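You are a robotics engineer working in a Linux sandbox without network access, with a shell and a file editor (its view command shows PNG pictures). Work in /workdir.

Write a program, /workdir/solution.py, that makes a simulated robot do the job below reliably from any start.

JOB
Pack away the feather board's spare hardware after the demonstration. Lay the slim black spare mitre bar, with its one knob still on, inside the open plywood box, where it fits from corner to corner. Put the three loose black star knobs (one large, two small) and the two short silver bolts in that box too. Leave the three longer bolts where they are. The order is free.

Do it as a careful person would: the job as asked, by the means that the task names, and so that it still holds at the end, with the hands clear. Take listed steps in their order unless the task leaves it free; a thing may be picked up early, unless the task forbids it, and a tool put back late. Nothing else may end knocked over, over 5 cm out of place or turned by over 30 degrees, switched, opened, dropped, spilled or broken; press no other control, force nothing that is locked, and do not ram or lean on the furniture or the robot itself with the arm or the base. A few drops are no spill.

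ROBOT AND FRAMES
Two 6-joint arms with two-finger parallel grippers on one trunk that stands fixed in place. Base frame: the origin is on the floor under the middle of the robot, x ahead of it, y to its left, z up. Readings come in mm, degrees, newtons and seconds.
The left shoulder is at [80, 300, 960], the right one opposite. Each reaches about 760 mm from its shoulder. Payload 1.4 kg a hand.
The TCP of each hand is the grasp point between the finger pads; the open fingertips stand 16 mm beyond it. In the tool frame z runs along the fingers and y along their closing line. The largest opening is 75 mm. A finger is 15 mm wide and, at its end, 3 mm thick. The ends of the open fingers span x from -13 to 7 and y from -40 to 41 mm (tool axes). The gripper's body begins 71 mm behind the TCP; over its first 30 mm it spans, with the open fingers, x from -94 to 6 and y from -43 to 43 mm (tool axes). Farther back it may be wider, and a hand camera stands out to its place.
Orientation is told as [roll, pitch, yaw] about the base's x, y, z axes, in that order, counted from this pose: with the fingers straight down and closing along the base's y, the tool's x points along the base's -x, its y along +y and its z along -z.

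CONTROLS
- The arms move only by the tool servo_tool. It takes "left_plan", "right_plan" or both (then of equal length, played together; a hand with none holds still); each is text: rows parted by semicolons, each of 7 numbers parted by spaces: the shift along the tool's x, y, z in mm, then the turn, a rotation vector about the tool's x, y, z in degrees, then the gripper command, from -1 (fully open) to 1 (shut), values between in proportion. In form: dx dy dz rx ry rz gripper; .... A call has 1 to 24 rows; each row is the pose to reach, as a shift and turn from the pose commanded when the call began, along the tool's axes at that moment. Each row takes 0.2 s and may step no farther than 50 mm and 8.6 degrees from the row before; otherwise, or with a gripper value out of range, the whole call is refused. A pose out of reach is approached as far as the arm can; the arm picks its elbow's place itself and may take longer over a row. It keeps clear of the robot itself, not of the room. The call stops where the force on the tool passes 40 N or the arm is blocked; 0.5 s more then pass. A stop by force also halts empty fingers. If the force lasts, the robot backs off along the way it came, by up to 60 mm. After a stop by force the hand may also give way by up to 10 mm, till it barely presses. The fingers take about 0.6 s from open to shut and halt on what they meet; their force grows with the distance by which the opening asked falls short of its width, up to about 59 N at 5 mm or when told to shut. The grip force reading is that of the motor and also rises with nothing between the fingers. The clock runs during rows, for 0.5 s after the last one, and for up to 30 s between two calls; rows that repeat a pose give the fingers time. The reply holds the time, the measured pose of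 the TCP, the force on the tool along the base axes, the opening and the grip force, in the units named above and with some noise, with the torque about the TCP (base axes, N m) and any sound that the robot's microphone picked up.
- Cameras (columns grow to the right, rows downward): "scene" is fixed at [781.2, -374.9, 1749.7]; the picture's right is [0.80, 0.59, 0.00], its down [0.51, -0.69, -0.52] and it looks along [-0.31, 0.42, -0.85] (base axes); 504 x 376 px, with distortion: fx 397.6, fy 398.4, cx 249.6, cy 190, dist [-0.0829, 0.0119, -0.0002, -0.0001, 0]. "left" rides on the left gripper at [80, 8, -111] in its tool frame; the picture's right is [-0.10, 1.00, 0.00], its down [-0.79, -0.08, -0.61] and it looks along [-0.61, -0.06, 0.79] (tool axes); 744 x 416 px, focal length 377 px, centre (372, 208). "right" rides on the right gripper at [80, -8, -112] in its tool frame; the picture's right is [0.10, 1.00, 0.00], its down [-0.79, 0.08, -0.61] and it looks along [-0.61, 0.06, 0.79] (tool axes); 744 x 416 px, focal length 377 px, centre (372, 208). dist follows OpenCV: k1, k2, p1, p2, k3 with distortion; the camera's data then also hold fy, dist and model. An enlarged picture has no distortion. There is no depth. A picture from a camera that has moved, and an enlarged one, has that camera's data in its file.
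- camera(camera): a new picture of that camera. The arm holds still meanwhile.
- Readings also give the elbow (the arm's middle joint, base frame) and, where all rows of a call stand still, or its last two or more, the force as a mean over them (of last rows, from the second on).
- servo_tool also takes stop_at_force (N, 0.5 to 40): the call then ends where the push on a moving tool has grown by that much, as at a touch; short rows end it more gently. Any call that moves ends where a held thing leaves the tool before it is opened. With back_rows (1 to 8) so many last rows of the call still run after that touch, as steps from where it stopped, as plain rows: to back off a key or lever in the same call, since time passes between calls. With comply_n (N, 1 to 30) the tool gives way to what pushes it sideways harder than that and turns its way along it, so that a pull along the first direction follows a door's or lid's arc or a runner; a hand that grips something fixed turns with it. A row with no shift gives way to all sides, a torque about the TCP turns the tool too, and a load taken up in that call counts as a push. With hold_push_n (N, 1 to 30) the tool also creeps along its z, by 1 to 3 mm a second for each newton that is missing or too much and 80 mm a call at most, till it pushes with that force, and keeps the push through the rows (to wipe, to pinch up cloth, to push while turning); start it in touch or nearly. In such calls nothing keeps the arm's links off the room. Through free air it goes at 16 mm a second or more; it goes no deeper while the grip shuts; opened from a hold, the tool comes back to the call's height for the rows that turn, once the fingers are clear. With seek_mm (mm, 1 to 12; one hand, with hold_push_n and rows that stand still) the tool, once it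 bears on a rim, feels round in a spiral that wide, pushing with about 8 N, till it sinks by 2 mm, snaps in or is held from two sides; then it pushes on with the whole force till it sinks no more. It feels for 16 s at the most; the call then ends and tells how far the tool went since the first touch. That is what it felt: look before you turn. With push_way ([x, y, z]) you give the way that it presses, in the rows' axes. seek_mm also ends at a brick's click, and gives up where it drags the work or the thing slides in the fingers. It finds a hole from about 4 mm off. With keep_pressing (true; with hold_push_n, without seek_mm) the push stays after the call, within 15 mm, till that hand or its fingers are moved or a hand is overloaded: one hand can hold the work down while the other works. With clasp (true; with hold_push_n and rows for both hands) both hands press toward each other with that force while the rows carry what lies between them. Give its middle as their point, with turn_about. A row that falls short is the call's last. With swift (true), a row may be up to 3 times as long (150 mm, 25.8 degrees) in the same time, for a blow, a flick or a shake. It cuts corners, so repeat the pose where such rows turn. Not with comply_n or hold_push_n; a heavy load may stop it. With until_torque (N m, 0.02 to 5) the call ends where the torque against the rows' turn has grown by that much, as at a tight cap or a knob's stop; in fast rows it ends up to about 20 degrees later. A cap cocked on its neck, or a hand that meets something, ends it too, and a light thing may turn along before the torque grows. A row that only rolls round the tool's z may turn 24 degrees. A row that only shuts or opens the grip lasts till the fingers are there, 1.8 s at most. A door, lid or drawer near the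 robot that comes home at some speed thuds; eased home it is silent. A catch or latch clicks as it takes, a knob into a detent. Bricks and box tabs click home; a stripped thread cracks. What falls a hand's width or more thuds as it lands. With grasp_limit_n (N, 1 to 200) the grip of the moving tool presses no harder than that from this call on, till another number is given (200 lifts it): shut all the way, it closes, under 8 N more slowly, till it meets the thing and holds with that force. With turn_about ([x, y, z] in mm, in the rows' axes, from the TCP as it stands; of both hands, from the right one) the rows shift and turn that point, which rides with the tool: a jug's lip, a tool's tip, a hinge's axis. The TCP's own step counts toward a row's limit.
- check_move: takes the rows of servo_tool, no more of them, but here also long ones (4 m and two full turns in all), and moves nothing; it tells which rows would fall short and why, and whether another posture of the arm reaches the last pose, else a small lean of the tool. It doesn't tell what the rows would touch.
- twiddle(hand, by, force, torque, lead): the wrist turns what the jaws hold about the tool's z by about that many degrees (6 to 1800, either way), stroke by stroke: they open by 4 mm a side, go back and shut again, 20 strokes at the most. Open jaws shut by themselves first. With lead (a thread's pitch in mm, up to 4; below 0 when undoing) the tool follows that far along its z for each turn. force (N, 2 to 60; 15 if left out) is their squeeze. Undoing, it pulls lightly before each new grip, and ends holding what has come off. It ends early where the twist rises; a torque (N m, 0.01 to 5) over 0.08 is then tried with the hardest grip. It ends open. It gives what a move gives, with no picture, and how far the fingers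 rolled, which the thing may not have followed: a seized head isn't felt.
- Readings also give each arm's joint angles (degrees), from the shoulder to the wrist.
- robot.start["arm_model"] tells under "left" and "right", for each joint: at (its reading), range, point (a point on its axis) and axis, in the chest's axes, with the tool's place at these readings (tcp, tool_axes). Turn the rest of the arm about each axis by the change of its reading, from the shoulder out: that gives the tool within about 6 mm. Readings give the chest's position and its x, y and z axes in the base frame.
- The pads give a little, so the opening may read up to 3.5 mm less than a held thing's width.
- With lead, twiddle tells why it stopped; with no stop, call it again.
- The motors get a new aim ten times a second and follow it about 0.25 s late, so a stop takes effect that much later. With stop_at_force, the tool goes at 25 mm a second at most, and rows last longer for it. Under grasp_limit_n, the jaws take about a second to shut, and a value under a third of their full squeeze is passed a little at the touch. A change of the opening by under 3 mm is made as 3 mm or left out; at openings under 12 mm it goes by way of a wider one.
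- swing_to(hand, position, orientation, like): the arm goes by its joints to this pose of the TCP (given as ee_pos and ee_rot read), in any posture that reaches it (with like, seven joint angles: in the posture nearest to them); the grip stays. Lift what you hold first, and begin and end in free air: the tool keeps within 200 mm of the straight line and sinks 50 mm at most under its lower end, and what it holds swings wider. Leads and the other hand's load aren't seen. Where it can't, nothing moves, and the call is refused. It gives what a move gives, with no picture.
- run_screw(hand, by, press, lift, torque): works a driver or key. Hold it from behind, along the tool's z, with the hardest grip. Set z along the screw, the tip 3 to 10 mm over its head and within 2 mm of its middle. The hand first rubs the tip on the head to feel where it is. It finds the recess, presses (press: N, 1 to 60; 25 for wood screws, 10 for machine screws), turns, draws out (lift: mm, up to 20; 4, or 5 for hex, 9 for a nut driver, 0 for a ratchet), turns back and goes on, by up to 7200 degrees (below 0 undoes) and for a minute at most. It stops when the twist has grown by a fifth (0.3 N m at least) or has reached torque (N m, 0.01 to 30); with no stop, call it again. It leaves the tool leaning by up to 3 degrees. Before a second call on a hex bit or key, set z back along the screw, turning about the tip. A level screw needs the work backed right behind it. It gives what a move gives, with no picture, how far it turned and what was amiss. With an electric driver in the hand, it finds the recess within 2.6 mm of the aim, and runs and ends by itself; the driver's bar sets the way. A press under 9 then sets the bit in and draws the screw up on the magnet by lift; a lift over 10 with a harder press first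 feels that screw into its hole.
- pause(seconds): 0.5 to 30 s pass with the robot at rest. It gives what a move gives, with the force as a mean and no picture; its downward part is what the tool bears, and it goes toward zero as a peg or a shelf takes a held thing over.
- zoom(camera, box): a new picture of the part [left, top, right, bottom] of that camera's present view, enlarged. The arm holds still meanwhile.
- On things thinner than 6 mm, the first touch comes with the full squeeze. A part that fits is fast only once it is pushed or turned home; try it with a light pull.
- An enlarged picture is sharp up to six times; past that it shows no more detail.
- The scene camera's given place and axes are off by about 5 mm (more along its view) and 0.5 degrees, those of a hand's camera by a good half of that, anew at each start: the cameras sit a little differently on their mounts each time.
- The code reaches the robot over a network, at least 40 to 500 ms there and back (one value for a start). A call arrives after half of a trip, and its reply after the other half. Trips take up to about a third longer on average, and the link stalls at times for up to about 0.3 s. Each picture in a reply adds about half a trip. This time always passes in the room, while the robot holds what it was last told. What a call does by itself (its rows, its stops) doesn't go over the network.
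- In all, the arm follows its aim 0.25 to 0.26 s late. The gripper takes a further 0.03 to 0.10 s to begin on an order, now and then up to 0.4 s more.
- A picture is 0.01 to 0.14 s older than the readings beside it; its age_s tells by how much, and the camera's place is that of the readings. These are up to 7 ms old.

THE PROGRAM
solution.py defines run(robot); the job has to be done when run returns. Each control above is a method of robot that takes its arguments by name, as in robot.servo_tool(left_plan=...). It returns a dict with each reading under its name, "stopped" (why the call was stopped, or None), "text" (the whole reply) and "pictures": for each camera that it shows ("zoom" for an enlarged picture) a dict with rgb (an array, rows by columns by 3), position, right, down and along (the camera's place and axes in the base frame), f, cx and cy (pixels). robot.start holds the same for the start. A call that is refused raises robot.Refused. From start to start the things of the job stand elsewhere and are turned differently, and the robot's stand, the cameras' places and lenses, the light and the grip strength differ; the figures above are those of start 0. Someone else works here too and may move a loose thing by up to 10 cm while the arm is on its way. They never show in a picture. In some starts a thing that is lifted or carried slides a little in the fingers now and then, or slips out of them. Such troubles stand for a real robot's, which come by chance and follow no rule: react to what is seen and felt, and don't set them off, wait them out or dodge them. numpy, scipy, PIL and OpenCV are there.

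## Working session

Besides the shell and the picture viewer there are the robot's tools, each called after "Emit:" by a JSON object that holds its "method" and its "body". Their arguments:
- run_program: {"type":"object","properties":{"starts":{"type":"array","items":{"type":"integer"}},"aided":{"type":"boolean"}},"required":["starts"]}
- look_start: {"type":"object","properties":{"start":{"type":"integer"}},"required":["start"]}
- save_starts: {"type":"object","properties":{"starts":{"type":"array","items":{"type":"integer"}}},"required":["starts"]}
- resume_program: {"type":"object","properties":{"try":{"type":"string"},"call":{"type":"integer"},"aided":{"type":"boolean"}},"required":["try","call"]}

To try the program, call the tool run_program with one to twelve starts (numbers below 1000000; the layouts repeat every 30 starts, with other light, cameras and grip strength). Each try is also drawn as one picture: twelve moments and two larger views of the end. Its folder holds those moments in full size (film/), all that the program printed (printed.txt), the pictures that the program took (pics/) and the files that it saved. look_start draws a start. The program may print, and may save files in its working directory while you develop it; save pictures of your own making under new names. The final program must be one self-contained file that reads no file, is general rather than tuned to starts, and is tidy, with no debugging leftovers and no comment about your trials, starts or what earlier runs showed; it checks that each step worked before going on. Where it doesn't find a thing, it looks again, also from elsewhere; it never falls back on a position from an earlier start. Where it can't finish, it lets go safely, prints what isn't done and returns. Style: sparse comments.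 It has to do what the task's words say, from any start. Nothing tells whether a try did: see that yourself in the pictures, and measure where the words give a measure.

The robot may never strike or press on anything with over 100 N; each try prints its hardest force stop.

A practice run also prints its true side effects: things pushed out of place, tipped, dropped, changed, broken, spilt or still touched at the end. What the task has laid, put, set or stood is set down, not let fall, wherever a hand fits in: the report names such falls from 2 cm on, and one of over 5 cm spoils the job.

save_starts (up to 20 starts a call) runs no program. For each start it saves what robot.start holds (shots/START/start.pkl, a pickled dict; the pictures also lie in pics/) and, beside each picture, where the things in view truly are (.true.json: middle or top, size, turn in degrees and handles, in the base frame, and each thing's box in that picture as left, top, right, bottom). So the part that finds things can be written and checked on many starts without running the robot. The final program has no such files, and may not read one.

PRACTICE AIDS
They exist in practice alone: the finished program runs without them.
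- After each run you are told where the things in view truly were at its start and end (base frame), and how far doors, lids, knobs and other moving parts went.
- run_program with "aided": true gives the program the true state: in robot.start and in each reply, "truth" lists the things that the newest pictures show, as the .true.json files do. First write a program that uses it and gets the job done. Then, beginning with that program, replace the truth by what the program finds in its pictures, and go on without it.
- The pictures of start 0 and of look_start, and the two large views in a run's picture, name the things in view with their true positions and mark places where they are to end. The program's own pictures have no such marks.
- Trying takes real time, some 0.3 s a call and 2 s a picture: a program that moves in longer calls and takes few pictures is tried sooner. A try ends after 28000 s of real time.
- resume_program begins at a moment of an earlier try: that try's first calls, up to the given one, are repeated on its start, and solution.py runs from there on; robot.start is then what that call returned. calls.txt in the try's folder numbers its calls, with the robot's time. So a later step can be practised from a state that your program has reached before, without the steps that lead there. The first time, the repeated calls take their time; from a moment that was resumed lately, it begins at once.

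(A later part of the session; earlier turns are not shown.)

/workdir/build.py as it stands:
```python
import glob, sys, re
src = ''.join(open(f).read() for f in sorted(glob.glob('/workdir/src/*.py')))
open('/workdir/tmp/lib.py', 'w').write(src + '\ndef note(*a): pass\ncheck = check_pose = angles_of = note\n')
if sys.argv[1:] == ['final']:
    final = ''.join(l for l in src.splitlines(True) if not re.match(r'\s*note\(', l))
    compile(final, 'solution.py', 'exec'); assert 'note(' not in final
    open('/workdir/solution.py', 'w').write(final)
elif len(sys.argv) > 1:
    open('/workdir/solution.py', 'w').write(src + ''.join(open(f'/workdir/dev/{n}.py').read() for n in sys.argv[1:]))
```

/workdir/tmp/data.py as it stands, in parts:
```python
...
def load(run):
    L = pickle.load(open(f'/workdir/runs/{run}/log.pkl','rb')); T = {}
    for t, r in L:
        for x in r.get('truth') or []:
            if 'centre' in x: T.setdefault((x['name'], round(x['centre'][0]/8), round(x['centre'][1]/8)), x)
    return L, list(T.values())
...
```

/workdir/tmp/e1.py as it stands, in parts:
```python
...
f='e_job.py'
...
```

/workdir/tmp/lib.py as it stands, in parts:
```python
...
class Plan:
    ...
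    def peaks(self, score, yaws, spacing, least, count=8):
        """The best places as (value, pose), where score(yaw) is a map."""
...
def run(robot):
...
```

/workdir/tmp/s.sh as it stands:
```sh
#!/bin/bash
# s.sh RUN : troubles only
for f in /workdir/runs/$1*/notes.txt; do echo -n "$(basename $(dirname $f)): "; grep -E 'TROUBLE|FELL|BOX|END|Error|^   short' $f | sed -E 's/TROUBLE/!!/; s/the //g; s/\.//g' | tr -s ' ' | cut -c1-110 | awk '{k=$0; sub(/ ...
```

Emit:
{"method": "run_program", "body": {"starts": [224,225,226,227,228,229,230,231,232,233,234,235], "aided": true}}

```text
start 224: the program ran to its end; ended at 485 s after 277 calls; force stops 0; side effects: none; picture: runs/040_start224/film.png
truly, at the start (base frame, mm): spare mitre bar middle [589.0, 227.0, 918.0], turned 144.0 degrees; plywood box top [508.0, 49.0, 875.0], turned 175.0 degrees; large star knob middle [577.0, 310.0, 905.0], turned 110.0 degrees; plywood box middle [508.0, 49.0, 901.0], turned 175.0 degrees; small four-lobed knob middle [467.0, -237.0, 883.0], turned -20.0 degrees; small four-lobed knob middle [497.0, 401.0, 903.0], turned -174.0 degrees; short hex bolt middle [462.0, 203.0, 894.0], turned 179.0 degrees; short hex bolt middle [452.0, -118.0, 874.0], turned -180.0 degrees; threaded star knob middle [518.0, 278.0, 918.0], turned 144.0 degrees; tall board far knob middle [570.0, -127.0, 1013.0], turned to 0.0 degrees (shut 0.0, open 270.0); walnut panel middle [627.0, 308.0, 880.0], turned 88.0 degrees; tall board comb middle [696.0, -162.0, 939.0], slid to 0.0 (shut 0.0, open 9.0); hex bolt middle [635.0, 283.0, 894.0], turned -94.0 degrees; tall board side knob middle [675.0, -104.0, 930.0], turned to 0.0 degrees (shut 0.0, open 270.0); tall black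 feather board middle [697.0, -127.0, 944.0], turned -180.0 degrees; hex bolt middle [652.0, 310.0, 894.0], turned -102.0 degrees
truly, at the end (base frame, mm): spare mitre bar middle [510.0, 45.0, 903.0], turned 139.0 degrees; plywood box top [508.0, 49.0, 875.0], turned 175.0 degrees; large star knob middle [493.0, 10.0, 890.0], turned 30.0 degrees; plywood box middle [508.0, 49.0, 901.0], turned 175.0 degrees; small four-lobed knob middle [564.0, 57.0, 888.0], turned 18.0 degrees; small four-lobed knob middle [436.0, 23.0, 888.0], turned 128.0 degrees; short hex bolt middle [544.0, 87.0, 880.0], turned -15.0 degrees; short hex bolt middle [504.0, 96.0, 880.0], turned -141.0 degrees; threaded star knob middle [444.0, 103.0, 903.0], turned 139.0 degrees; walnut panel middle [627.0, 308.0, 880.0], turned 88.0 degrees; tall board far knob middle [570.0, -127.0, 1013.0], turned to 0.0 degrees (shut 0.0, open 270.0); plywood board middle [594.0, 653.0, 879.0], turned 90.0 degrees; hex bolt middle [635.0, 283.0, 894.0], turned -94.0 degrees
truly, parts that move: tall board far knob turns from 0 (shut) to 270 (open) degrees: 0 at the start, 0 to 0 on the way, 0 at the end; tall board comb slides from 0 (shut) to 9 (open) mm: 0 at the start, 0 to 0 on the way, 0 at the end; tall board side knob turns from 0 (shut) to 270 (open) degrees: 0 at the start, 0 to 0 on the way, 0 at the end; hold-down arm turns from 0 (shut) to 60 (open) degrees: -0 at the start, -0 to -0 on the way, -0 at the end; tall board near knob turns from 0 (shut) to 270 (open) degrees: 0 at the start, 0 to 0 on the way, 0 at the end; fence lock lever turns from 0 (shut) to 70 (open) degrees: -0 at the start, -0 to -0 on the way, -0 at the end; small board magnet knob turns from 0 (shut) to 180 (open)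 degrees: -0 at the start, -0 to -0 on the way, -0 at the end; rip fence slides from -90 (shut) to 360 (open) mm: 0 at the start, 0 to 0 on the way, 0 at the end
The bar, three knobs and two short bolts are in the box.

start 225: the program did not end by itself; ended at 344 s after 233 calls; force stops 0; side effects: none; picture: runs/040_start225/film.png
truly, at the start (base frame, mm): spare mitre bar middle [539.0, 227.0, 918.0], turned 144.0 degrees; plywood box top [469.0, 37.0, 875.0], turned 167.0 degrees; large star knob middle [527.0, 310.0, 905.0], turned 110.0 degrees; plywood box middle [469.0, 37.0, 901.0], turned 167.0 degrees; small four-lobed knob middle [401.0, -174.0, 883.0], turned -4.0 degrees; small four-lobed knob middle [498.0, 396.0, 903.0], turned -154.0 degrees; short hex bolt middle [412.0, 203.0, 894.0], turned 179.0 degrees; short hex bolt middle [402.0, -118.0, 874.0], turned -180.0 degrees; threaded star knob middle [468.0, 278.0, 918.0], turned 144.0 degrees; walnut panel middle [577.0, 308.0, 880.0], turned 88.0 degrees; hex bolt middle [585.0, 283.0, 894.0], turned -94.0 degrees; hex bolt middle [602.0, 310.0, 894.0], turned -102.0 degrees; tall board far knob middle [520.0, -127.0, 1013.0], turned to 0.0 degrees (shut 0.0, open 270.0); hex bolt middle [608.0, 330.0, 894.0], turned -116.0 degrees; tall board comb middle [646.0, -162.0, 939.0], slid to 0.0 (shut 0.0, open 9.0); tall board side knob middle [625.0, -104.0, 930.0], turned to 0.0 degrees (shut 0.0, open 270.0)
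truly, at the end (base frame, mm): spare mitre bar middle [474.0, 31.0, 903.0], turned 131.0 degrees; plywood box top [469.0, 37.0, 875.0], turned 168.0 degrees; large star knob middle [531.0, 42.0, 890.0], turned 127.0 degrees; plywood box middle [469.0, 37.0, 901.0], turned 168.0 degrees; small four-lobed knob middle [464.0, -1.0, 888.0], turned 35.0 degrees; small four-lobed knob middle [405.0, 25.0, 888.0], turned -150.0 degrees; short hex bolt middle [492.0, 81.0, 879.0], turned 167.0 degrees; short hex bolt middle [402.0, -118.0, 874.0], turned -180.0 degrees; walnut panel middle [577.0, 308.0, 880.0], turned 88.0 degrees; plywood board middle [544.0, 653.0, 879.0], turned 90.0 degrees; hex bolt middle [585.0, 283.0, 894.0], turned -94.0 degrees; threaded star knob middle [417.0, 97.0, 903.0], turned 131.0 degrees; hex bolt middle [608.0, 330.0, 894.0], turned -116.0 degrees; hex bolt middle [602.0, 310.0, 894.0], turned -102.0 degrees; tall board far knob middle [520.0, -127.0, 1013.0], turned to 0.0 degrees (shut 0.0, open 270.0); rip fence middle [645.0, 538.0, 896.0], slid to 0.0 (shut -90.0, open 360.0)
truly, parts that move: tall board far knob turns from 0 (shut) to 270 (open) degrees: 0 at the start, 0 to 0 on the way, 0 at the end; tall board comb slides from 0 (shut) to 9 (open) mm: 0 at the start, 0 to 0 on the way, 0 at the end; tall board side knob turns from 0 (shut) to 270 (open) degrees: 0 at the start, 0 to 0 on the way, 0 at the end; hold-down arm turns from 0 (shut) to 60 (open) degrees: -0 at the start, -0 to -0 on the way, -0 at the end; rip fence slides from -90 (shut) to 360 (open) mm: 0 at the start, 0 to 0 on the way, 0 at the end; small board magnet knob turns from 0 (shut) to 180 (open) degrees: -0 at the start, -0 to -0 on the way, -0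 at the end; small magnetic board comb slides from 0 (shut) to 8 (open) mm: -0 at the start, -0 to -0 on the way, -0 at the end; flat board far knob turns from 0 (shut) to 270 (open) degrees: 0 at the start, 0 to 0 on the way, 0 at the end

start 226: the program ran to its end; ended at 392 s after 261 calls; force stops 0; side effects: none; picture: runs/040_start226/film.png
truly, at the start (base frame, mm): spare mitre bar middle [539.0, 177.0, 918.0], turned 144.0 degrees; plywood box top [547.0, -30.0, 875.0], turned 3.0 degrees; large star knob middle [527.0, 260.0, 905.0], turned 110.0 degrees; plywood box middle [547.0, -30.0, 901.0], turned 3.0 degrees; small four-lobed knob middle [501.0, -272.0, 883.0], turned 38.0 degrees; small four-lobed knob middle [418.0, 334.0, 903.0], turned -90.0 degrees; short hex bolt middle [412.0, 153.0, 894.0], turned 179.0 degrees; short hex bolt middle [402.0, -168.0, 874.0], turned -180.0 degrees; threaded star knob middle [468.0, 228.0, 918.0], turned 144.0 degrees; walnut panel middle [577.0, 258.0, 880.0], turned 88.0 degrees; tall board far knob middle [520.0, -177.0, 1013.0], turned to 0.0 degrees (shut 0.0, open 270.0); hex bolt middle [585.0, 233.0, 894.0], turned -94.0 degrees; hex bolt middle [602.0, 260.0, 894.0], turned -102.0 degrees; hex bolt middle [608.0, 280.0, 894.0], turned -116.0 degrees; tall board side knob middle [625.0, -154.0, 930.0], turned to 0.0 degrees (shut 0.0, open 270.0); tall board comb middle [646.0, -212.0, 939.0], slid to 0.0 (shut 0.0, open 9.0)
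truly, at the end (base frame, mm): spare mitre bar middle [549.0, -33.0, 903.0], turned 146.0 degrees; plywood box top [547.0, -30.0, 875.0], turned 3.0 degrees; large star knob middle [544.0, -57.0, 890.0], turned 57.0 degrees; plywood box middle [547.0, -30.0, 901.0], turned 3.0 degrees; small four-lobed knob middle [569.0, 6.0, 888.0], turned 2.0 degrees; small four-lobed knob middle [494.0, -74.0, 888.0], turned -141.0 degrees; short hex bolt middle [620.0, -22.0, 880.0], turned -165.0 degrees; short hex bolt middle [485.0, -30.0, 880.0], turned 115.0 degrees; fence lock lever middle [227.0, 488.0, 772.0], turned to -0.0 degrees (shut 0.0, open 70.0); plywood board middle [544.0, 603.0, 879.0], turned 90.0 degrees; tall board far knob middle [520.0, -177.0, 1013.0], turned to 0.0 degrees (shut 0.0, open 270.0); walnut panel middle [577.0, 258.0, 880.0], turned 88.0 degrees; teal board fifth feather middle [465.0, 733.0, 880.0], turned to 0.0 degrees (shut 0.0, open 14.0); hex bolt middle [608.0, 280.0, 894.0], turned -116.0 degrees; hex bolt middle [585.0, 233.0, 894.0], turned -94.0 degrees; hex bolt middle [602.0, 260.0, 894.0], turned -102.0 degrees
truly, parts that move: tall board far knob turns from 0 (shut) to 270 (open) degrees: 0 at the start, 0 to 0 on the way, 0 at the end; tall board side knob turns from 0 (shut) to 270 (open) degrees: 0 at the start, 0 to 0 on the way, 0 at the end; tall board comb slides from 0 (shut) to 9 (open) mm: 0 at the start, 0 to 0 on the way, 0 at the end; hold-down arm turns from 0 (shut) to 60 (open) degrees: -0 at the start, -0 to -0 on the way, -0 at the end; teal board fifth feather turns from 0 (shut) to 14 (open) degrees: 0 at the start, 0 to 0 on the way, 0 at the end; teal board fourth feather turns from 0 (shut) to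 14 (open) degrees: 0 at the start, 0 to 0 on the way, 0 at the end; fence lock lever turns from 0 (shut) to 70 (open) degrees: -0 at the start, -0 to -0 on the way, -0 at the end; flat board far knob turns from 0 (shut) to 270 (open) degrees: 0 at the start, 0 to 0 on the way, 0 at the end
The bar, three knobs and two short bolts are in the box.

start 227: the program ran to its end; ended at 471 s after 266 calls; force stops 0; side effects: none; picture: runs/040_start227/film.png
truly, at the start (base frame, mm): spare mitre bar middle [589.0, 127.0, 918.0], turned 144.0 degrees; plywood box top [510.0, -70.0, 875.0], turned 90.0 degrees; large star knob middle [577.0, 210.0, 905.0], turned 110.0 degrees; plywood box middle [510.0, -70.0, 901.0], turned 90.0 degrees; small four-lobed knob middle [593.0, -373.0, 883.0], turned -50.0 degrees; small four-lobed knob middle [500.0, 268.0, 903.0], turned -111.0 degrees; short hex bolt middle [462.0, 103.0, 894.0], turned 179.0 degrees; short hex bolt middle [452.0, -218.0, 874.0], turned -180.0 degrees; threaded star knob middle [518.0, 178.0, 918.0], turned 144.0 degrees; tall board far knob middle [570.0, -227.0, 1013.0], turned to 0.0 degrees (shut 0.0, open 270.0); walnut panel middle [627.0, 208.0, 880.0], turned 88.0 degrees; hex bolt middle [635.0, 183.0, 894.0], turned -94.0 degrees; hex bolt middle [658.0, 230.0, 894.0], turned -116.0 degrees; hex bolt middle [652.0, 210.0, 894.0], turned -102.0 degrees; tall board side knob middle [675.0, -204.0, 930.0], turned to 0.0 degrees (shut 0.0, open 270.0); tall board comb middle [696.0, -262.0, 939.0], slid to 0.0 (shut 0.0, open 9.0)
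truly, at the end (base frame, mm): spare mitre bar middle [529.0, -66.0, 898.0], turned 132.0 degrees; plywood box top [510.0, -70.0, 875.0], turned 90.0 degrees; large star knob middle [549.0, -40.0, 895.0], turned 126.0 degrees; plywood box middle [510.0, -70.0, 901.0], turned 90.0 degrees; small four-lobed knob middle [461.0, -79.0, 888.0], turned -45.0 degrees; small four-lobed knob middle [499.0, -123.0, 888.0], turned -157.0 degrees; short hex bolt middle [572.0, -82.0, 880.0], turned 146.0 degrees; short hex bolt middle [516.0, 7.0, 879.0], turned 111.0 degrees; fence lock lever middle [277.0, 438.0, 772.0], turned to -0.0 degrees (shut 0.0, open 70.0); tall board far knob middle [570.0, -227.0, 1013.0], turned to 0.0 degrees (shut 0.0, open 270.0); plywood board middle [594.0, 553.0, 879.0], turned 90.0 degrees
truly, parts that move: tall board far knob turns from 0 (shut) to 270 (open) degrees: 0 at the start, 0 to 0 on the way, 0 at the end; tall board side knob turns from 0 (shut) to 270 (open) degrees: 0 at the start, 0 to 0 on the way, 0 at the end; tall board comb slides from 0 (shut) to 9 (open) mm: 0 at the start, 0 to 0 on the way, 0 at the end; hold-down arm turns from 0 (shut) to 60 (open) degrees: -0 at the start, -0 to -0 on the way, -0 at the end; tall board near knob turns from 0 (shut) to 270 (open) degrees: 0 at the start, 0 to 0 on the way, 0 at the end; fence lock lever turns from 0 (shut) to 70 (open) degrees: -0 at the start, -0 to -0 on the way, -0 at the end; small board magnet knob turns from 0 (shut) to 180 (open) degrees: -0 at the start, -0 to -0 on the way, -0 at the end; rip fence slides from -90 (shut) to 360 (open) mm: 0 at the start, 0 to 0 on the way, 0 at the end
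The bar, three knobs and two short bolts are in the box.

start 228: the program ran to its end; ended at 496 s after 283 calls; force stops 0; side effects: none; picture: runs/040_start228/film.png
truly, at the start (base frame, mm): spare mitre bar middle [589.0, 77.0, 918.0], turned 144.0 degrees; plywood box top [569.0, -125.0, 875.0], turned -11.0 degrees; large star knob middle [577.0, 160.0, 905.0], turned 110.0 degrees; plywood box middle [569.0, -125.0, 901.0], turned -11.0 degrees; small four-lobed knob middle [431.0, -401.0, 883.0], turned 4.0 degrees; small four-lobed knob middle [513.0, 261.0, 903.0], turned -59.0 degrees; short hex bolt middle [462.0, 53.0, 894.0], turned 179.0 degrees; short hex bolt middle [452.0, -268.0, 874.0], turned -180.0 degrees; threaded star knob middle [518.0, 128.0, 918.0], turned 144.0 degrees; tall board far knob middle [570.0, -277.0, 1013.0], turned to 0.0 degrees (shut 0.0, open 270.0); walnut panel middle [627.0, 158.0, 880.0], turned 88.0 degrees; hex bolt middle [635.0, 133.0, 894.0], turned -94.0 degrees; hex bolt middle [652.0, 160.0, 894.0], turned -102.0 degrees; hex bolt middle [658.0, 180.0, 894.0], turned -116.0 degrees; tall board side knob middle [675.0, -254.0, 930.0], turned to 0.0 degrees (shut 0.0, open 270.0); tall board comb middle [696.0, -312.0, 939.0], slid to 0.0 (shut 0.0, open 9.0)
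truly, at the end (base frame, mm): spare mitre bar middle [574.0, -132.0, 903.0], turned 134.0 degrees; plywood box top [569.0, -125.0, 875.0], turned -11.0 degrees; large star knob middle [561.0, -155.0, 895.0], turned 54.0 degrees; plywood box middle [569.0, -125.0, 901.0], turned -11.0 degrees; small four-lobed knob middle [510.0, -140.0, 888.0], turned 31.0 degrees; small four-lobed knob middle [606.0, -91.0, 888.0], turned -132.0 degrees; short hex bolt middle [530.0, -193.0, 880.0], turned 70.0 degrees; tall board far knob middle [570.0, -277.0, 1013.0], turned to 0.0 degrees (shut 0.0, open 270.0); plywood board middle [594.0, 503.0, 879.0], turned 90.0 degrees; hold-down arm middle [672.0, -279.0, 1041.0], turned to -0.0 degrees (shut 0.0, open 60.0)
truly, parts that move: tall board far knob turns from 0 (shut) to 270 (open) degrees: 0 at the start, 0 to 0 on the way, 0 at the end; tall board side knob turns from 0 (shut) to 270 (open) degrees: 0 at the start, 0 to 0 on the way, 0 at the end; tall board comb slides from 0 (shut) to 9 (open) mm: 0 at the start, 0 to 0 on the way, 0 at the end; hold-down arm turns from 0 (shut) to 60 (open) degrees: -0 at the start, -0 to -0 on the way, -0 at the end; flat board far knob turns from 0 (shut) to 270 (open) degrees: 0 at the start, 0 to 0 on the way, 0 at the end; tall board near knob turns from 0 (shut) to 270 (open) degrees: 0 at the start, 0 to 0 on the way, 0 at the end; small magnetic board comb slides from 0 (shut) to 8 (open) mm: -0 at the start, -0 to -0 on the way, -0 at the end; small board magnet knob turns from 0 (shut) to 180 (open) degrees: -0 at the start, -0 to -0 on the way, -0 at the end
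The bar, three knobs and two short bolts are in the box.

start 229: the program ran to its end; ended at 478 s after 322 calls; force stops 0; side effects: none; picture: runs/040_start229/film.png
truly, at the start (base frame, mm): spare mitre bar middle [589.0, 227.0, 918.0], turned 144.0 degrees; plywood box top [536.0, 1.0, 875.0], turned 0.0 degrees; large star knob middle [577.0, 310.0, 905.0], turned 110.0 degrees; plywood box middle [536.0, 1.0, 901.0], turned 0.0 degrees; small four-lobed knob middle [508.0, -282.0, 883.0], turned 45.0 degrees; small four-lobed knob middle [493.0, 402.0, 903.0], turned 29.0 degrees; short hex bolt middle [462.0, 203.0, 894.0], turned 179.0 degrees; short hex bolt middle [452.0, -118.0, 874.0], turned -180.0 degrees; threaded star knob middle [518.0, 278.0, 918.0], turned 144.0 degrees; tall board far knob middle [570.0, -127.0, 1013.0], turned to 0.0 degrees (shut 0.0, open 270.0); walnut panel middle [627.0, 308.0, 880.0], turned 88.0 degrees; hex bolt middle [635.0, 283.0, 894.0], turned -94.0 degrees; tall board comb middle [696.0, -162.0, 939.0], slid to 0.0 (shut 0.0, open 9.0); tall board side knob middle [675.0, -104.0, 930.0], turned to 0.0 degrees (shut 0.0, open 270.0); hex bolt middle [652.0, 310.0, 894.0], turned -102.0 degrees; tall black feather board middle [697.0, -127.0, 944.0], turned -180.0 degrees
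truly, at the end (base frame, mm): spare mitre bar middle [540.0, -7.0, 903.0], turned 143.0 degrees; plywood box top [536.0, 1.0, 875.0], turned 0.0 degrees; large star knob middle [518.0, -45.0, 890.0], turned 49.0 degrees; plywood box middle [536.0, 1.0, 901.0], turned 0.0 degrees; small four-lobed knob middle [543.0, 37.0, 888.0], turned 62.0 degrees; small four-lobed knob middle [610.0, 2.0, 888.0], turned -50.0 degrees; short hex bolt middle [616.0, 44.0, 880.0], turned 171.0 degrees; short hex bolt middle [480.0, -4.0, 880.0], turned 122.0 degrees; walnut panel middle [627.0, 308.0, 880.0], turned 88.0 degrees; hex bolt middle [635.0, 283.0, 894.0], turned -94.0 degrees; plywood board middle [594.0, 653.0, 879.0], turned 90.0 degrees; hex bolt middle [652.0, 310.0, 894.0], turned -102.0 degrees; hex bolt middle [658.0, 330.0, 894.0], turned -116.0 degrees; tall board far knob middle [570.0, -127.0, 1013.0], turned to 0.0 degrees (shut 0.0, open 270.0)
truly, parts that move: tall board far knob turns from 0 (shut) to 270 (open) degrees: 0 at the start, 0 to 0 on the way, 0 at the end; tall board comb slides from 0 (shut) to 9 (open) mm: 0 at the start, 0 to 0 on the way, 0 at the end; tall board side knob turns from 0 (shut) to 270 (open) degrees: 0 at the start, 0 to 0 on the way, 0 at the end; hold-down arm turns from 0 (shut) to 60 (open) degrees: -0 at the start, -0 to -0 on the way, -0 at the end; tall board near knob turns from 0 (shut) to 270 (open) degrees: 0 at the start, 0 to 0 on the way, 0 at the end; fence lock lever turns from 0 (shut) to 70 (open) degrees: -0 at the start, -0 to -0 on the way, -0 at the end; flat board far knob turns from 0 (shut) to 270 (open) degrees: 0 at the start, 0 to 0 on the way, 0 at the end; small board magnet knob turns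 from 0 (shut) to 180 (open) degrees: -0 at the start, -0 to -0 on the way, -0 at the end
Setback: stopped in row 7 (left hand): the held thing left the tool; the commanded pose is now the measured one
The bar, three knobs and two short bolts are in the box.

start 230: the program ran to its end; ended at 406 s after 258 calls; force stops 0; side effects: none; picture: runs/040_start230/film.png
truly, at the start (base frame, mm): spare mitre bar middle [589.0, 177.0, 918.0], turned 144.0 degrees; plywood box top [484.0, -28.0, 875.0], turned 89.0 degrees; large star knob middle [577.0, 260.0, 905.0], turned 110.0 degrees; plywood box middle [484.0, -28.0, 901.0], turned 89.0 degrees; small four-lobed knob middle [484.0, -288.0, 883.0], turned -13.0 degrees; small four-lobed knob middle [530.0, 348.0, 903.0], turned 163.0 degrees; short hex bolt middle [462.0, 153.0, 894.0], turned 179.0 degrees; short hex bolt middle [452.0, -168.0, 874.0], turned -180.0 degrees; threaded star knob middle [518.0, 228.0, 918.0], turned 144.0 degrees; fence lock lever middle [277.0, 488.0, 772.0], turned to -0.0 degrees (shut 0.0, open 70.0); tall board far knob middle [570.0, -177.0, 1013.0], turned to 0.0 degrees (shut 0.0, open 270.0); tall board comb middle [696.0, -212.0, 939.0], slid to 0.0 (shut 0.0, open 9.0); tall board side knob middle [675.0, -154.0, 930.0], turned to 0.0 degrees (shut 0.0, open 270.0); walnut panel middle [627.0, 258.0, 880.0], turned 88.0 degrees; tall black feather board middle [697.0, -177.0, 944.0], turned -180.0 degrees; hex bolt middle [635.0, 233.0, 894.0], turned -94.0 degrees
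truly, at the end (base frame, mm): spare mitre bar middle [492.0, -36.0, 903.0], turned 125.0 degrees; plywood box top [484.0, -28.0, 875.0], turned 89.0 degrees; large star knob middle [532.0, -40.0, 890.0], turned 116.0 degrees; plywood box middle [484.0, -28.0, 901.0], turned 89.0 degrees; small four-lobed knob middle [450.0, -53.0, 888.0], turned -41.0 degrees; small four-lobed knob middle [523.0, 10.0, 888.0], turned 66.0 degrees; short hex bolt middle [490.0, -117.0, 880.0], turned 86.0 degrees; short hex bolt middle [498.0, -86.0, 880.0], turned 58.0 degrees; fence lock lever middle [277.0, 488.0, 772.0], turned to -0.0 degrees (shut 0.0, open 70.0); tall board far knob middle [570.0, -177.0, 1013.0], turned to 0.0 degrees (shut 0.0, open 270.0); plywood board middle [594.0, 603.0, 879.0], turned 90.0 degrees; teal board fifth feather middle [515.0, 733.0, 880.0], turned to 0.0 degrees (shut 0.0, open 14.0); walnut panel middle [627.0, 258.0, 880.0], turned 88.0 degrees; teal board fourth feather middle [539.0, 733.0, 880.0], turned to 0.0 degrees (shut 0.0, open 14.0)
truly, parts that move: fence lock lever turns from 0 (shut) to 70 (open) degrees: -0 at the start, -0 to -0 on the way, -0 at the end; tall board far knob turns from 0 (shut) to 270 (open) degrees: 0 at the start, 0 to 0 on the way, 0 at the end; tall board comb slides from 0 (shut) to 9 (open) mm: 0 at the start, 0 to 0 on the way, 0 at the end; tall board side knob turns from 0 (shut) to 270 (open) degrees: 0 at the start, 0 to 0 on the way, 0 at the end; hold-down arm turns from 0 (shut) to 60 (open) degrees: -0 at the start, -0 to -0 on the way, -0 at the end; teal board fifth feather turns from 0 (shut) to 14 (open) degrees: 0 at the start, 0 to 0 on the way, 0 at the end; rip fence slides from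 -90 (shut) to 360 (open) mm: 0 at the start, 0 to 0 on the way, 0 at the end; small board magnet knob turns from 0 (shut) to 180 (open) degrees: -0 at the start, -0 to -0 on the way, -0 at the end
The bar, three knobs and two short bolts are in the box.

start 231: the program ran to its end; ended at 541 s after 290 calls; force stops 0; side effects: none; picture: runs/040_start231/film.png
truly, at the start (base frame, mm): spare mitre bar middle [589.0, 177.0, 918.0], turned 144.0 degrees; plywood box top [510.0, -20.0, 875.0], turned 90.0 degrees; large star knob middle [577.0, 260.0, 905.0], turned 110.0 degrees; plywood box middle [510.0, -20.0, 901.0], turned 90.0 degrees; small four-lobed knob middle [579.0, -343.0, 883.0], turned 16.0 degrees; small four-lobed knob middle [501.0, 309.0, 903.0], turned -13.0 degrees; short hex bolt middle [462.0, 153.0, 894.0], turned 179.0 degrees; short hex bolt middle [452.0, -168.0, 874.0], turned -180.0 degrees; fence lock lever middle [277.0, 488.0, 772.0], turned to -0.0 degrees (shut 0.0, open 70.0); threaded star knob middle [518.0, 228.0, 918.0], turned 144.0 degrees; tall board far knob middle [570.0, -177.0, 1013.0], turned to 0.0 degrees (shut 0.0, open 270.0); tall board comb middle [696.0, -212.0, 939.0], slid to 0.0 (shut 0.0, open 9.0); tall board side knob middle [675.0, -154.0, 930.0], turned to 0.0 degrees (shut 0.0, open 270.0); walnut panel middle [627.0, 258.0, 880.0], turned 88.0 degrees; tall black feather board middle [697.0, -177.0, 944.0], turned -180.0 degrees; hold-down arm middle [672.0, -179.0, 1041.0], turned to -0.0 degrees (shut 0.0, open 60.0)
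truly, at the end (base frame, mm): spare mitre bar middle [516.0, -22.0, 903.0], turned 127.0 degrees; plywood box top [510.0, -20.0, 875.0], turned 90.0 degrees; large star knob middle [548.0, 8.0, 890.0], turned 123.0 degrees; plywood box middle [510.0, -20.0, 901.0], turned 90.0 degrees; small four-lobed knob middle [506.0, -75.0, 888.0], turned 129.0 degrees; small four-lobed knob middle [476.0, -28.0, 888.0], turned -44.0 degrees; short hex bolt middle [518.0, 41.0, 880.0], turned -179.0 degrees; short hex bolt middle [453.0, -57.0, 880.0], turned 113.0 degrees; tall board far knob middle [570.0, -177.0, 1013.0], turned to 0.0 degrees (shut 0.0, open 270.0); walnut panel middle [627.0, 258.0, 880.0], turned 88.0 degrees
truly, parts that move: fence lock lever turns from 0 (shut) to 70 (open) degrees: -0 at the start, -0 to -0 on the way, -0 at the end; tall board far knob turns from 0 (shut) to 270 (open) degrees: 0 at the start, 0 to 0 on the way, 0 at the end; tall board comb slides from 0 (shut) to 9 (open) mm: 0 at the start, 0 to 0 on the way, 0 at the end; tall board side knob turns from 0 (shut) to 270 (open) degrees: 0 at the start, 0 to 0 on the way, 0 at the end; hold-down arm turns from 0 (shut) to 60 (open) degrees: -0 at the start, -0 to -0 on the way, -0 at the end; tall board near knob turns from 0 (shut) to 270 (open) degrees: 0 at the start, 0 to 0 on the way, 0 at the end; small board magnet knob turns from 0 (shut) to 180 (open) degrees: -0 at the start, -0 to -0 on the way, -0 at the end; rip fence slides from -90 (shut) to 360 (open) mm: 0 at the start, 0 to 0 on the way, 0 at the end
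Setback: the fingers missed the small knob
The bar, three knobs and two short bolts are in the box.

start 232: the program ran to its end; ended at 557 s after 276 calls; force stops 0; side effects: none; picture: runs/040_start232/film.png
truly, at the start (base frame, mm): spare mitre bar middle [639.0, 177.0, 918.0], turned 144.0 degrees; plywood box top [577.0, -31.0, 875.0], turned -11.0 degrees; large star knob middle [627.0, 260.0, 905.0], turned 110.0 degrees; plywood box middle [577.0, -31.0, 901.0], turned -11.0 degrees; small four-lobed knob middle [625.0, -275.0, 883.0], turned -57.0 degrees; small four-lobed knob middle [494.0, 261.0, 903.0], turned 80.0 degrees; short hex bolt middle [512.0, 153.0, 894.0], turned 179.0 degrees; short hex bolt middle [502.0, -168.0, 874.0], turned -180.0 degrees; threaded star knob middle [568.0, 228.0, 918.0], turned 144.0 degrees; walnut panel middle [677.0, 258.0, 880.0], turned 88.0 degrees; tall board far knob middle [620.0, -177.0, 1013.0], turned to 0.0 degrees (shut 0.0, open 270.0); hex bolt middle [685.0, 233.0, 894.0], turned -94.0 degrees; hex bolt middle [702.0, 260.0, 894.0], turned -102.0 degrees; hex bolt middle [708.0, 280.0, 894.0], turned -116.0 degrees; tall board side knob middle [725.0, -154.0, 930.0], turned to 0.0 degrees (shut 0.0, open 270.0); tall board comb middle [746.0, -212.0, 939.0], slid to 0.0 (shut 0.0, open 9.0)
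truly, at the end (base frame, mm): spare mitre bar middle [581.0, -38.0, 903.0], turned 132.0 degrees; plywood box top [577.0, -31.0, 875.0], turned -11.0 degrees; large star knob middle [538.0, -59.0, 890.0], turned 89.0 degrees; plywood box middle [577.0, -31.0, 901.0], turned -11.0 degrees; small four-lobed knob middle [645.0, -34.0, 888.0], turned -87.0 degrees; small four-lobed knob middle [607.0, 4.0, 888.0], turned 132.0 degrees; short hex bolt middle [587.0, -95.0, 880.0], turned -124.0 degrees; short hex bolt middle [597.0, -57.0, 887.0], turned 126.0 degrees; tall board far knob middle [620.0, -177.0, 1013.0], turned to 0.0 degrees (shut 0.0, open 270.0)
truly, parts that move: tall board far knob turns from 0 (shut) to 270 (open) degrees: 0 at the start, 0 to 0 on the way, 0 at the end; tall board side knob turns from 0 (shut) to 270 (open) degrees: 0 at the start, 0 to 0 on the way, 0 at the end; tall board comb slides from 0 (shut) to 9 (open) mm: 0 at the start, 0 to 0 on the way, 0 at the end; hold-down arm turns from 0 (shut) to 60 (open) degrees: -0 at the start, -0 to -0 on the way, -0 at the end; tall board near knob turns from 0 (shut) to 270 (open) degrees: 0 at the start, 0 to 0 on the way, 0 at the end; fence lock lever turns from 0 (shut) to 70 (open) degrees: -0 at the start, -0 to -0 on the way, -0 at the end; flat board far knob turns from 0 (shut) to 270 (open) degrees: 0 at the start, 0 to 0 on the way, 0 at the end; rip fence slides from -90 (shut) to 360 (open) mm: 0 at the start, 0 to 0 on the way, 0 at the end
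The bar, three knobs and two short bolts are in the box.

start 233: the program ran to its end; ended at 548 s after 276 calls; force stops 0; side effects: none; picture: runs/040_start233/film.png
truly, at the start (base frame, mm): spare mitre bar middle [589.0, 177.0, 918.0], turned 144.0 degrees; plywood box top [510.0, -20.0, 875.0], turned 90.0 degrees; large star knob middle [577.0, 260.0, 905.0], turned 110.0 degrees; plywood box middle [510.0, -20.0, 901.0], turned 90.0 degrees; small four-lobed knob middle [572.0, -339.0, 883.0], turned -78.0 degrees; small four-lobed knob middle [487.0, 346.0, 903.0], turned 71.0 degrees; short hex bolt middle [462.0, 153.0, 894.0], turned 179.0 degrees; short hex bolt middle [452.0, -168.0, 874.0], turned -180.0 degrees; fence lock lever middle [277.0, 488.0, 772.0], turned to -0.0 degrees (shut 0.0, open 70.0); threaded star knob middle [518.0, 228.0, 918.0], turned 144.0 degrees; tall board far knob middle [570.0, -177.0, 1013.0], turned to 0.0 degrees (shut 0.0, open 270.0); tall board comb middle [696.0, -212.0, 939.0], slid to 0.0 (shut 0.0, open 9.0); tall board side knob middle [675.0, -154.0, 930.0], turned to 0.0 degrees (shut 0.0, open 270.0); walnut panel middle [627.0, 258.0, 880.0], turned 88.0 degrees; tall black feather board middle [697.0, -177.0, 944.0], turned -180.0 degrees; hold-down arm middle [672.0, -179.0, 1041.0], turned to -0.0 degrees (shut 0.0, open 60.0)
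truly, at the end (base frame, mm): spare mitre bar middle [522.0, -24.0, 903.0], turned 126.0 degrees; plywood box top [510.0, -20.0, 875.0], turned 90.0 degrees; large star knob middle [559.0, 10.0, 890.0], turned 120.0 degrees; plywood box middle [510.0, -20.0, 901.0], turned 90.0 degrees; small four-lobed knob middle [462.0, -25.0, 888.0], turned -50.0 degrees; small four-lobed knob middle [503.0, -68.0, 888.0], turned 0.0 degrees; short hex bolt middle [573.0, -46.0, 879.0], turned 26.0 degrees; short hex bolt middle [498.0, -35.0, 880.0], turned 72.0 degrees; plywood board middle [594.0, 603.0, 879.0], turned 90.0 degrees; tall board far knob middle [570.0, -177.0, 1013.0], turned to 0.0 degrees (shut 0.0, open 270.0); walnut panel middle [627.0, 258.0, 880.0], turned 88.0 degrees
truly, parts that move: fence lock lever turns from 0 (shut) to 70 (open) degrees: -0 at the start, -0 to -0 on the way, -0 at the end; tall board far knob turns from 0 (shut) to 270 (open) degrees: 0 at the start, 0 to 0 on the way, 0 at the end; tall board comb slides from 0 (shut) to 9 (open) mm: 0 at the start, 0 to 0 on the way, 0 at the end; tall board side knob turns from 0 (shut) to 270 (open) degrees: 0 at the start, 0 to 0 on the way, 0 at the end; hold-down arm turns from 0 (shut) to 60 (open) degrees: -0 at the start, -0 to -0 on the way, -0 at the end; tall board near knob turns from 0 (shut) to 270 (open) degrees: 0 at the start, 0 to 0 on the way, 0 at the end; small board magnet knob turns from 0 (shut) to 180 (open) degrees: -0 at the start, -0 to -0 on the way, -0 at the end; rip fence slides from -90 (shut) to 360 (open) mm: 0 at the start, 0 to 0 on the way, 0 at the end
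Setback: the small knob has moved
The bar, three knobs and two short bolts are in the box.

start 234: the program ran to its end; ended at 502 s after 295 calls; force stops 0; side effects: none; picture: runs/040_start234/film.png
truly, at the start (base frame, mm): spare mitre bar middle [589.0, 177.0, 918.0], turned 144.0 degrees; plywood box top [510.0, -20.0, 875.0], turned 90.0 degrees; large star knob middle [577.0, 260.0, 905.0], turned 110.0 degrees; plywood box middle [510.0, -20.0, 901.0], turned 90.0 degrees; small four-lobed knob middle [506.0, -249.0, 883.0], turned 19.0 degrees; small four-lobed knob middle [460.0, 348.0, 903.0], turned -98.0 degrees; short hex bolt middle [462.0, 153.0, 894.0], turned 179.0 degrees; short hex bolt middle [452.0, -168.0, 874.0], turned -180.0 degrees; fence lock lever middle [277.0, 488.0, 772.0], turned to -0.0 degrees (shut 0.0, open 70.0); threaded star knob middle [518.0, 228.0, 918.0], turned 144.0 degrees; tall board far knob middle [570.0, -177.0, 1013.0], turned to 0.0 degrees (shut 0.0, open 270.0); tall board comb middle [696.0, -212.0, 939.0], slid to 0.0 (shut 0.0, open 9.0); tall board side knob middle [675.0, -154.0, 930.0], turned to 0.0 degrees (shut 0.0, open 270.0); walnut panel middle [627.0, 258.0, 880.0], turned 88.0 degrees; tall black feather board middle [697.0, -177.0, 944.0], turned -180.0 degrees; hold-down arm middle [672.0, -179.0, 1041.0], turned to -0.0 degrees (shut 0.0, open 60.0)
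truly, at the end (base frame, mm): spare mitre bar middle [522.0, -25.0, 903.0], turned 125.0 degrees; plywood box top [511.0, -20.0, 875.0], turned 90.0 degrees; large star knob middle [555.0, 14.0, 890.0], turned 125.0 degrees; plywood box middle [511.0, -20.0, 901.0], turned 90.0 degrees; small four-lobed knob middle [478.0, -24.0, 888.0], turned -42.0 degrees; small four-lobed knob middle [503.0, -68.0, 888.0], turned -171.0 degrees; short hex bolt middle [537.0, 56.0, 879.0], turned -101.0 degrees; short hex bolt middle [457.0, -60.0, 880.0], turned 108.0 degrees; tall board far knob middle [570.0, -177.0, 1013.0], turned to 0.0 degrees (shut 0.0, open 270.0); plywood board middle [594.0, 603.0, 879.0], turned 90.0 degrees
truly, parts that move: fence lock lever turns from 0 (shut) to 70 (open) degrees: -0 at the start, -0 to -0 on the way, -0 at the end; tall board far knob turns from 0 (shut) to 270 (open) degrees: 0 at the start, 0 to 0 on the way, 0 at the end; tall board comb slides from 0 (shut) to 9 (open) mm: 0 at the start, 0 to 0 on the way, 0 at the end; tall board side knob turns from 0 (shut) to 270 (open) degrees: 0 at the start, 0 to 0 on the way, 0 at the end; hold-down arm turns from 0 (shut) to 60 (open) degrees: -0 at the start, -0 to -0 on the way, -0 at the end; tall board near knob turns from 0 (shut) to 270 (open) degrees: 0 at the start, 0 to 0 on the way, 0 at the end; small board magnet knob turns from 0 (shut) to 180 (open) degrees: -0 at the start, -0 to -0 on the way, -0 at the end; rip fence slides from -90 (shut) to 360 (open) mm: 0 at the start, 0 to 0 on the way, 0 at the end
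Setback: stopped in row 7 (left hand): the held thing left the tool; the commanded pose is now the measured one
The bar, three knobs and two short bolts are in the box.

start 235: the program ran to its end; ended at 494 s after 258 calls; force stops 0; side effects: none; picture: runs/040_start235/film.png
truly, at the start (base frame, mm): spare mitre bar middle [589.0, 177.0, 918.0], turned 144.0 degrees; plywood box top [518.0, -9.0, 875.0], turned 6.0 degrees; large star knob middle [577.0, 260.0, 905.0], turned 110.0 degrees; plywood box middle [518.0, -9.0, 901.0], turned 6.0 degrees; small four-lobed knob middle [484.0, -302.0, 883.0], turned -110.0 degrees; small four-lobed knob middle [570.0, 355.0, 903.0], turned -66.0 degrees; short hex bolt middle [462.0, 153.0, 894.0], turned 179.0 degrees; short hex bolt middle [452.0, -168.0, 874.0], turned -180.0 degrees; fence lock lever middle [277.0, 488.0, 772.0], turned to -0.0 degrees (shut 0.0, open 70.0); threaded star knob middle [518.0, 228.0, 918.0], turned 144.0 degrees; tall board far knob middle [570.0, -177.0, 1013.0], turned to 0.0 degrees (shut 0.0, open 270.0); tall board comb middle [696.0, -212.0, 939.0], slid to 0.0 (shut 0.0, open 9.0); tall board side knob middle [675.0, -154.0, 930.0], turned to 0.0 degrees (shut 0.0, open 270.0); walnut panel middle [627.0, 258.0, 880.0], turned 88.0 degrees; tall black feather board middle [697.0, -177.0, 944.0], turned -180.0 degrees; hold-down arm middle [672.0, -179.0, 1041.0], turned to -0.0 degrees (shut 0.0, open 60.0)
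truly, at the end (base frame, mm): spare mitre bar middle [520.0, -14.0, 903.0], turned 149.0 degrees; plywood box top [518.0, -9.0, 875.0], turned 6.0 degrees; large star knob middle [505.0, -49.0, 890.0], turned 42.0 degrees; plywood box middle [518.0, -9.0, 901.0], turned 6.0 degrees; small four-lobed knob middle [524.0, 34.0, 888.0], turned -107.0 degrees; small four-lobed knob middle [569.0, 17.0, 888.0], turned 173.0 degrees; short hex bolt middle [468.0, -13.0, 880.0], turned -167.0 degrees; short hex bolt middle [555.0, -32.0, 887.0], turned 141.0 degrees; fence lock lever middle [277.0, 488.0, 772.0], turned to -0.0 degrees (shut 0.0, open 70.0); tall board far knob middle [570.0, -177.0, 1013.0], turned to 0.0 degrees (shut 0.0, open 270.0); plywood board middle [594.0, 603.0, 879.0], turned 90.0 degrees; walnut panel middle [627.0, 258.0, 880.0], turned 88.0 degrees
truly, parts that move: fence lock lever turns from 0 (shut) to 70 (open) degrees: -0 at the start, -0 to -0 on the way, -0 at the end; tall board far knob turns from 0 (shut) to 270 (open) degrees: 0 at the start, 0 to 0 on the way, 0 at the end; tall board comb slides from 0 (shut) to 9 (open) mm: 0 at the start, 0 to 0 on the way, 0 at the end; tall board side knob turns from 0 (shut) to 270 (open) degrees: 0 at the start, 0 to 0 on the way, 0 at the end; hold-down arm turns from 0 (shut) to 60 (open) degrees: -0 at the start, -0 to -0 on the way, -0 at the end; tall board near knob turns from 0 (shut) to 270 (open) degrees: 0 at the start, 0 to 0 on the way, 0 at the end; small board magnet knob turns from 0 (shut) to 180 (open) degrees: -0 at the start, -0 to -0 on the way, -0 at the end; rip fence slides from -90 (shut) to 360 (open) mm: 0 at the start, 0 to 0 on the way, 0 at the end
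The bar, three knobs and two short bolts are in the box.
```

```bash
cd /workdir; ls -la runs/040_start225 | head -20; tail -12 runs/040_start225/notes.txt | cut -c1-200; cat runs/040_start225/printed.txt | tail; tail -5 runs/040_start225/calls.txt | cut -c1-200; dmesg 2>/dev/null | tail -5; free -m; df -h /workdir /tmp | head; cat /sys/fs/cgroup/memory.events 2>/dev/null; cat /sys/fs/cgroup/memory.peak /sys/fs/cgroup/memory.max 2>/dev/null
```

```text
total 1520
drwxr-xr-x   4 agent agent    4096 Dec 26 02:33 .
drwxr-xr-x 135 agent agent    4096 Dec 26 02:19 ..
-rw-r--r--   1 agent agent    4820 Jan  1  1970 calls.txt
drwxr-xr-x   2 agent agent    4096 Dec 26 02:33 film
-rw-r--r--   1 agent agent 1420774 Jan  1  1970 film.png
-rw-r--r--   1 agent agent    6745 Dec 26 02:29 notes.txt
drwxr-xr-x   2 agent agent    4096 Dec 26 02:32 pics
-rw-r--r--   1 agent agent       0 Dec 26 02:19 printed.txt
-rw-r--r--   1 agent agent   99982 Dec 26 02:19 solution.py
[202] gripped 4.7 [-2.1  0.6 -1.8 -0.2  0.   0.3]
[205] placing short bolt cost 3 [-101.   13.   12.] [-14.4 -44.1 -55.3] [31.9]
[207] rim 0.98 215 [ 3.3  2.1  0.8 -0.   0.1  0.3]
[211] rim 0.98 206 [ 0.  -0.9  0.5  0.1 -0.1 -0.2]
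[213]    step [-0.4  0.8 -4.7] -5.0
[214]    step [-0.7  0.6 -3.7] 1.09
[215]    step [-1.4  0.6 -1.9] 1.8
[216]    step [-0.8 -0.1 -1.8] 0.01
[217]    step [-0.1  0.  -1.6] 0.25
[218]    step [ 0.2 -0.1  1.6] 3.22
[218] down [ 0.2 -0.1 -2.4  0.   0.2  0.2]
[221] placed [494.  69. 875.] yaw 79 err [  1.9 -11.8] true yaw 167 tilt 95 z [870.0, 889.0]
229 342.9 s zoom
230 343.2 s zoom
231 343.5 s zoom
232 343.8 s zoom
233 344.1 s zoom
               total        used        free      shared  buff/cache   available
Mem:            3984         379        2406          13        1451        3605
Swap:              0           0           0
Filesystem      Size  Used Avail Use% Mounted on
/dev/vda        252G   23G   59G  28% /
/dev/vda        252G   23G   59G  28% /
```

```bash
cd /workdir && bash tmp/s.sh 040; for d in runs/040*; do echo "$d $(stat -c %y $d/notes.txt | cut -c12-19) $(stat -c %w $d/notes.txt | cut -c12-19)"; done; du -sh runs
```

```text
040_start224: [277] END ; 
040_start225: 
040_start226: [261] END ; 
040_start227: [266] END ; 
040_start228: [283] END ; 
040_start229: [39] !! stopped in row 7 (left hand): held thing left tool; commanded pose is now measured one; [322] END ; 
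040_start230: [258] END ; 
040_start231: [112] !! fingers missed small knob; [290] END ; 
040_start232: [276] END ; 
040_start233: [154] !! small knob has moved; [276] END ; 
040_start234: [38] !! stopped in row 7 (left hand): held thing left tool; commanded pose is now measured one; [295] END ; 
040_start235: [258] END ; 
runs/040_start224 02:34:50 02:19:22
runs/040_start225 02:29:48 02:20:12
runs/040_start226 02:33:48 02:20:13
runs/040_start227 02:34:19 02:18:46
runs/040_start228 02:34:47 02:18:56
runs/040_start229 02:35:28 02:19:14
runs/040_start230 02:30:16 02:18:52
runs/040_start231 02:35:29 02:18:42
runs/040_start232 02:35:37 02:19:31
runs/040_start233 02:35:14 02:19:31
runs/040_start234 02:36:21 02:20:02
runs/040_start235 02:35:46 02:20:12
21G	runs
```

```bash
cd /workdir && rm -f runs/0[01]*/looks.pkl runs/02*/looks.pkl; python3 build.py && cat > tmp/mem.py <<'E'
import sys,pickle,tracemalloc,time,resource,traceback
sys.path.insert(0,'/workdir/tmp')
import lib
L=pickle.load(open(f'/workdir/runs/{sys.argv[1]}/log.pkl','rb'))
print('rss at start',resource.getrusage(0).ru_maxrss//1024)
tracemalloc.start(); peaks=[]
class R:
    Refused=KeyError; start=L[0][2]; i=0; t=time.process_time()
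    def __getattr__(s,name):
        def call(**kw):
            s.i+=1
            where='>'.join(f.name for f in traceback.extract_stack()[3:-1])
            peaks.append((tracemalloc.get_traced_memory()[1]//2**20,round(time.process_time()-s.t,1),s.i,where)); tracemalloc.reset_peak(); s.t=time.process_time()
            if L[s.i][0]!=name: raise SystemExit(f'diverged at {s.i}')
            return L[s.i][2]
        return call
try: lib.run(R())
except SystemExit as e: print(e)
for p in sorted(peaks,reverse=True)[:14]: print(p)
print('cpu',sum(p[1] for p in peaks),max(p[1] for p in peaks),'rss',resource.getrusage(0).ru_maxrss//1024)
E
OMP_NUM_THREADS=1 python3 tmp/mem.py 040_start229
```

```text
rss at start 166
Setback: stopped in row 7 (left hand): the held thing left the tool; the commanded pose is now the measured one
The bar, three knobs and two short bolts are in the box.
(172, 31.1, 56, 'pack>inspect>look_at>travel>sweep>follow>send')
(122, 1.6, 95, 'pack>inspect>look_at>travel>sweep>follow>send')
(111, 0.3, 54, 'pack>search>examine>look_at>travel>sweep>follow>send')
(104, 0.3, 52, 'pack>search>examine>look_at>travel>sweep>follow>send')
(100, 15.6, 12, 'pack>arm_for>calibrate>look_at>travel>sweep>follow>send')
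(100, 7.8, 230, 'pack>inspect>look_at>travel>sweep>follow>send')
(100, 6.8, 278, 'pack>search>scan>look_at>travel>sweep>follow>send')
(85, 0.4, 50, 'pack>search>examine>look_at>travel>sweep>follow>send')
(84, 9.7, 77, 'pack>place>come_over>travel>sweep>follow>send')
(83, 6.8, 113, 'pack>place>come_over>travel>sweep>follow>send')
(79, 5.6, 280, 'pack>inspect>look_at>travel>sweep>follow>send')
(78, 7.4, 201, 'pack>place>come_over>travel>sweep>follow>send')
(78, 7.2, 303, 'pack>place>come_over>travel>sweep>follow>send')
(78, 6.6, 146, 'pack>place>come_over>travel>sweep>follow>send')
cpu 145.8 31.1 rss 420
```

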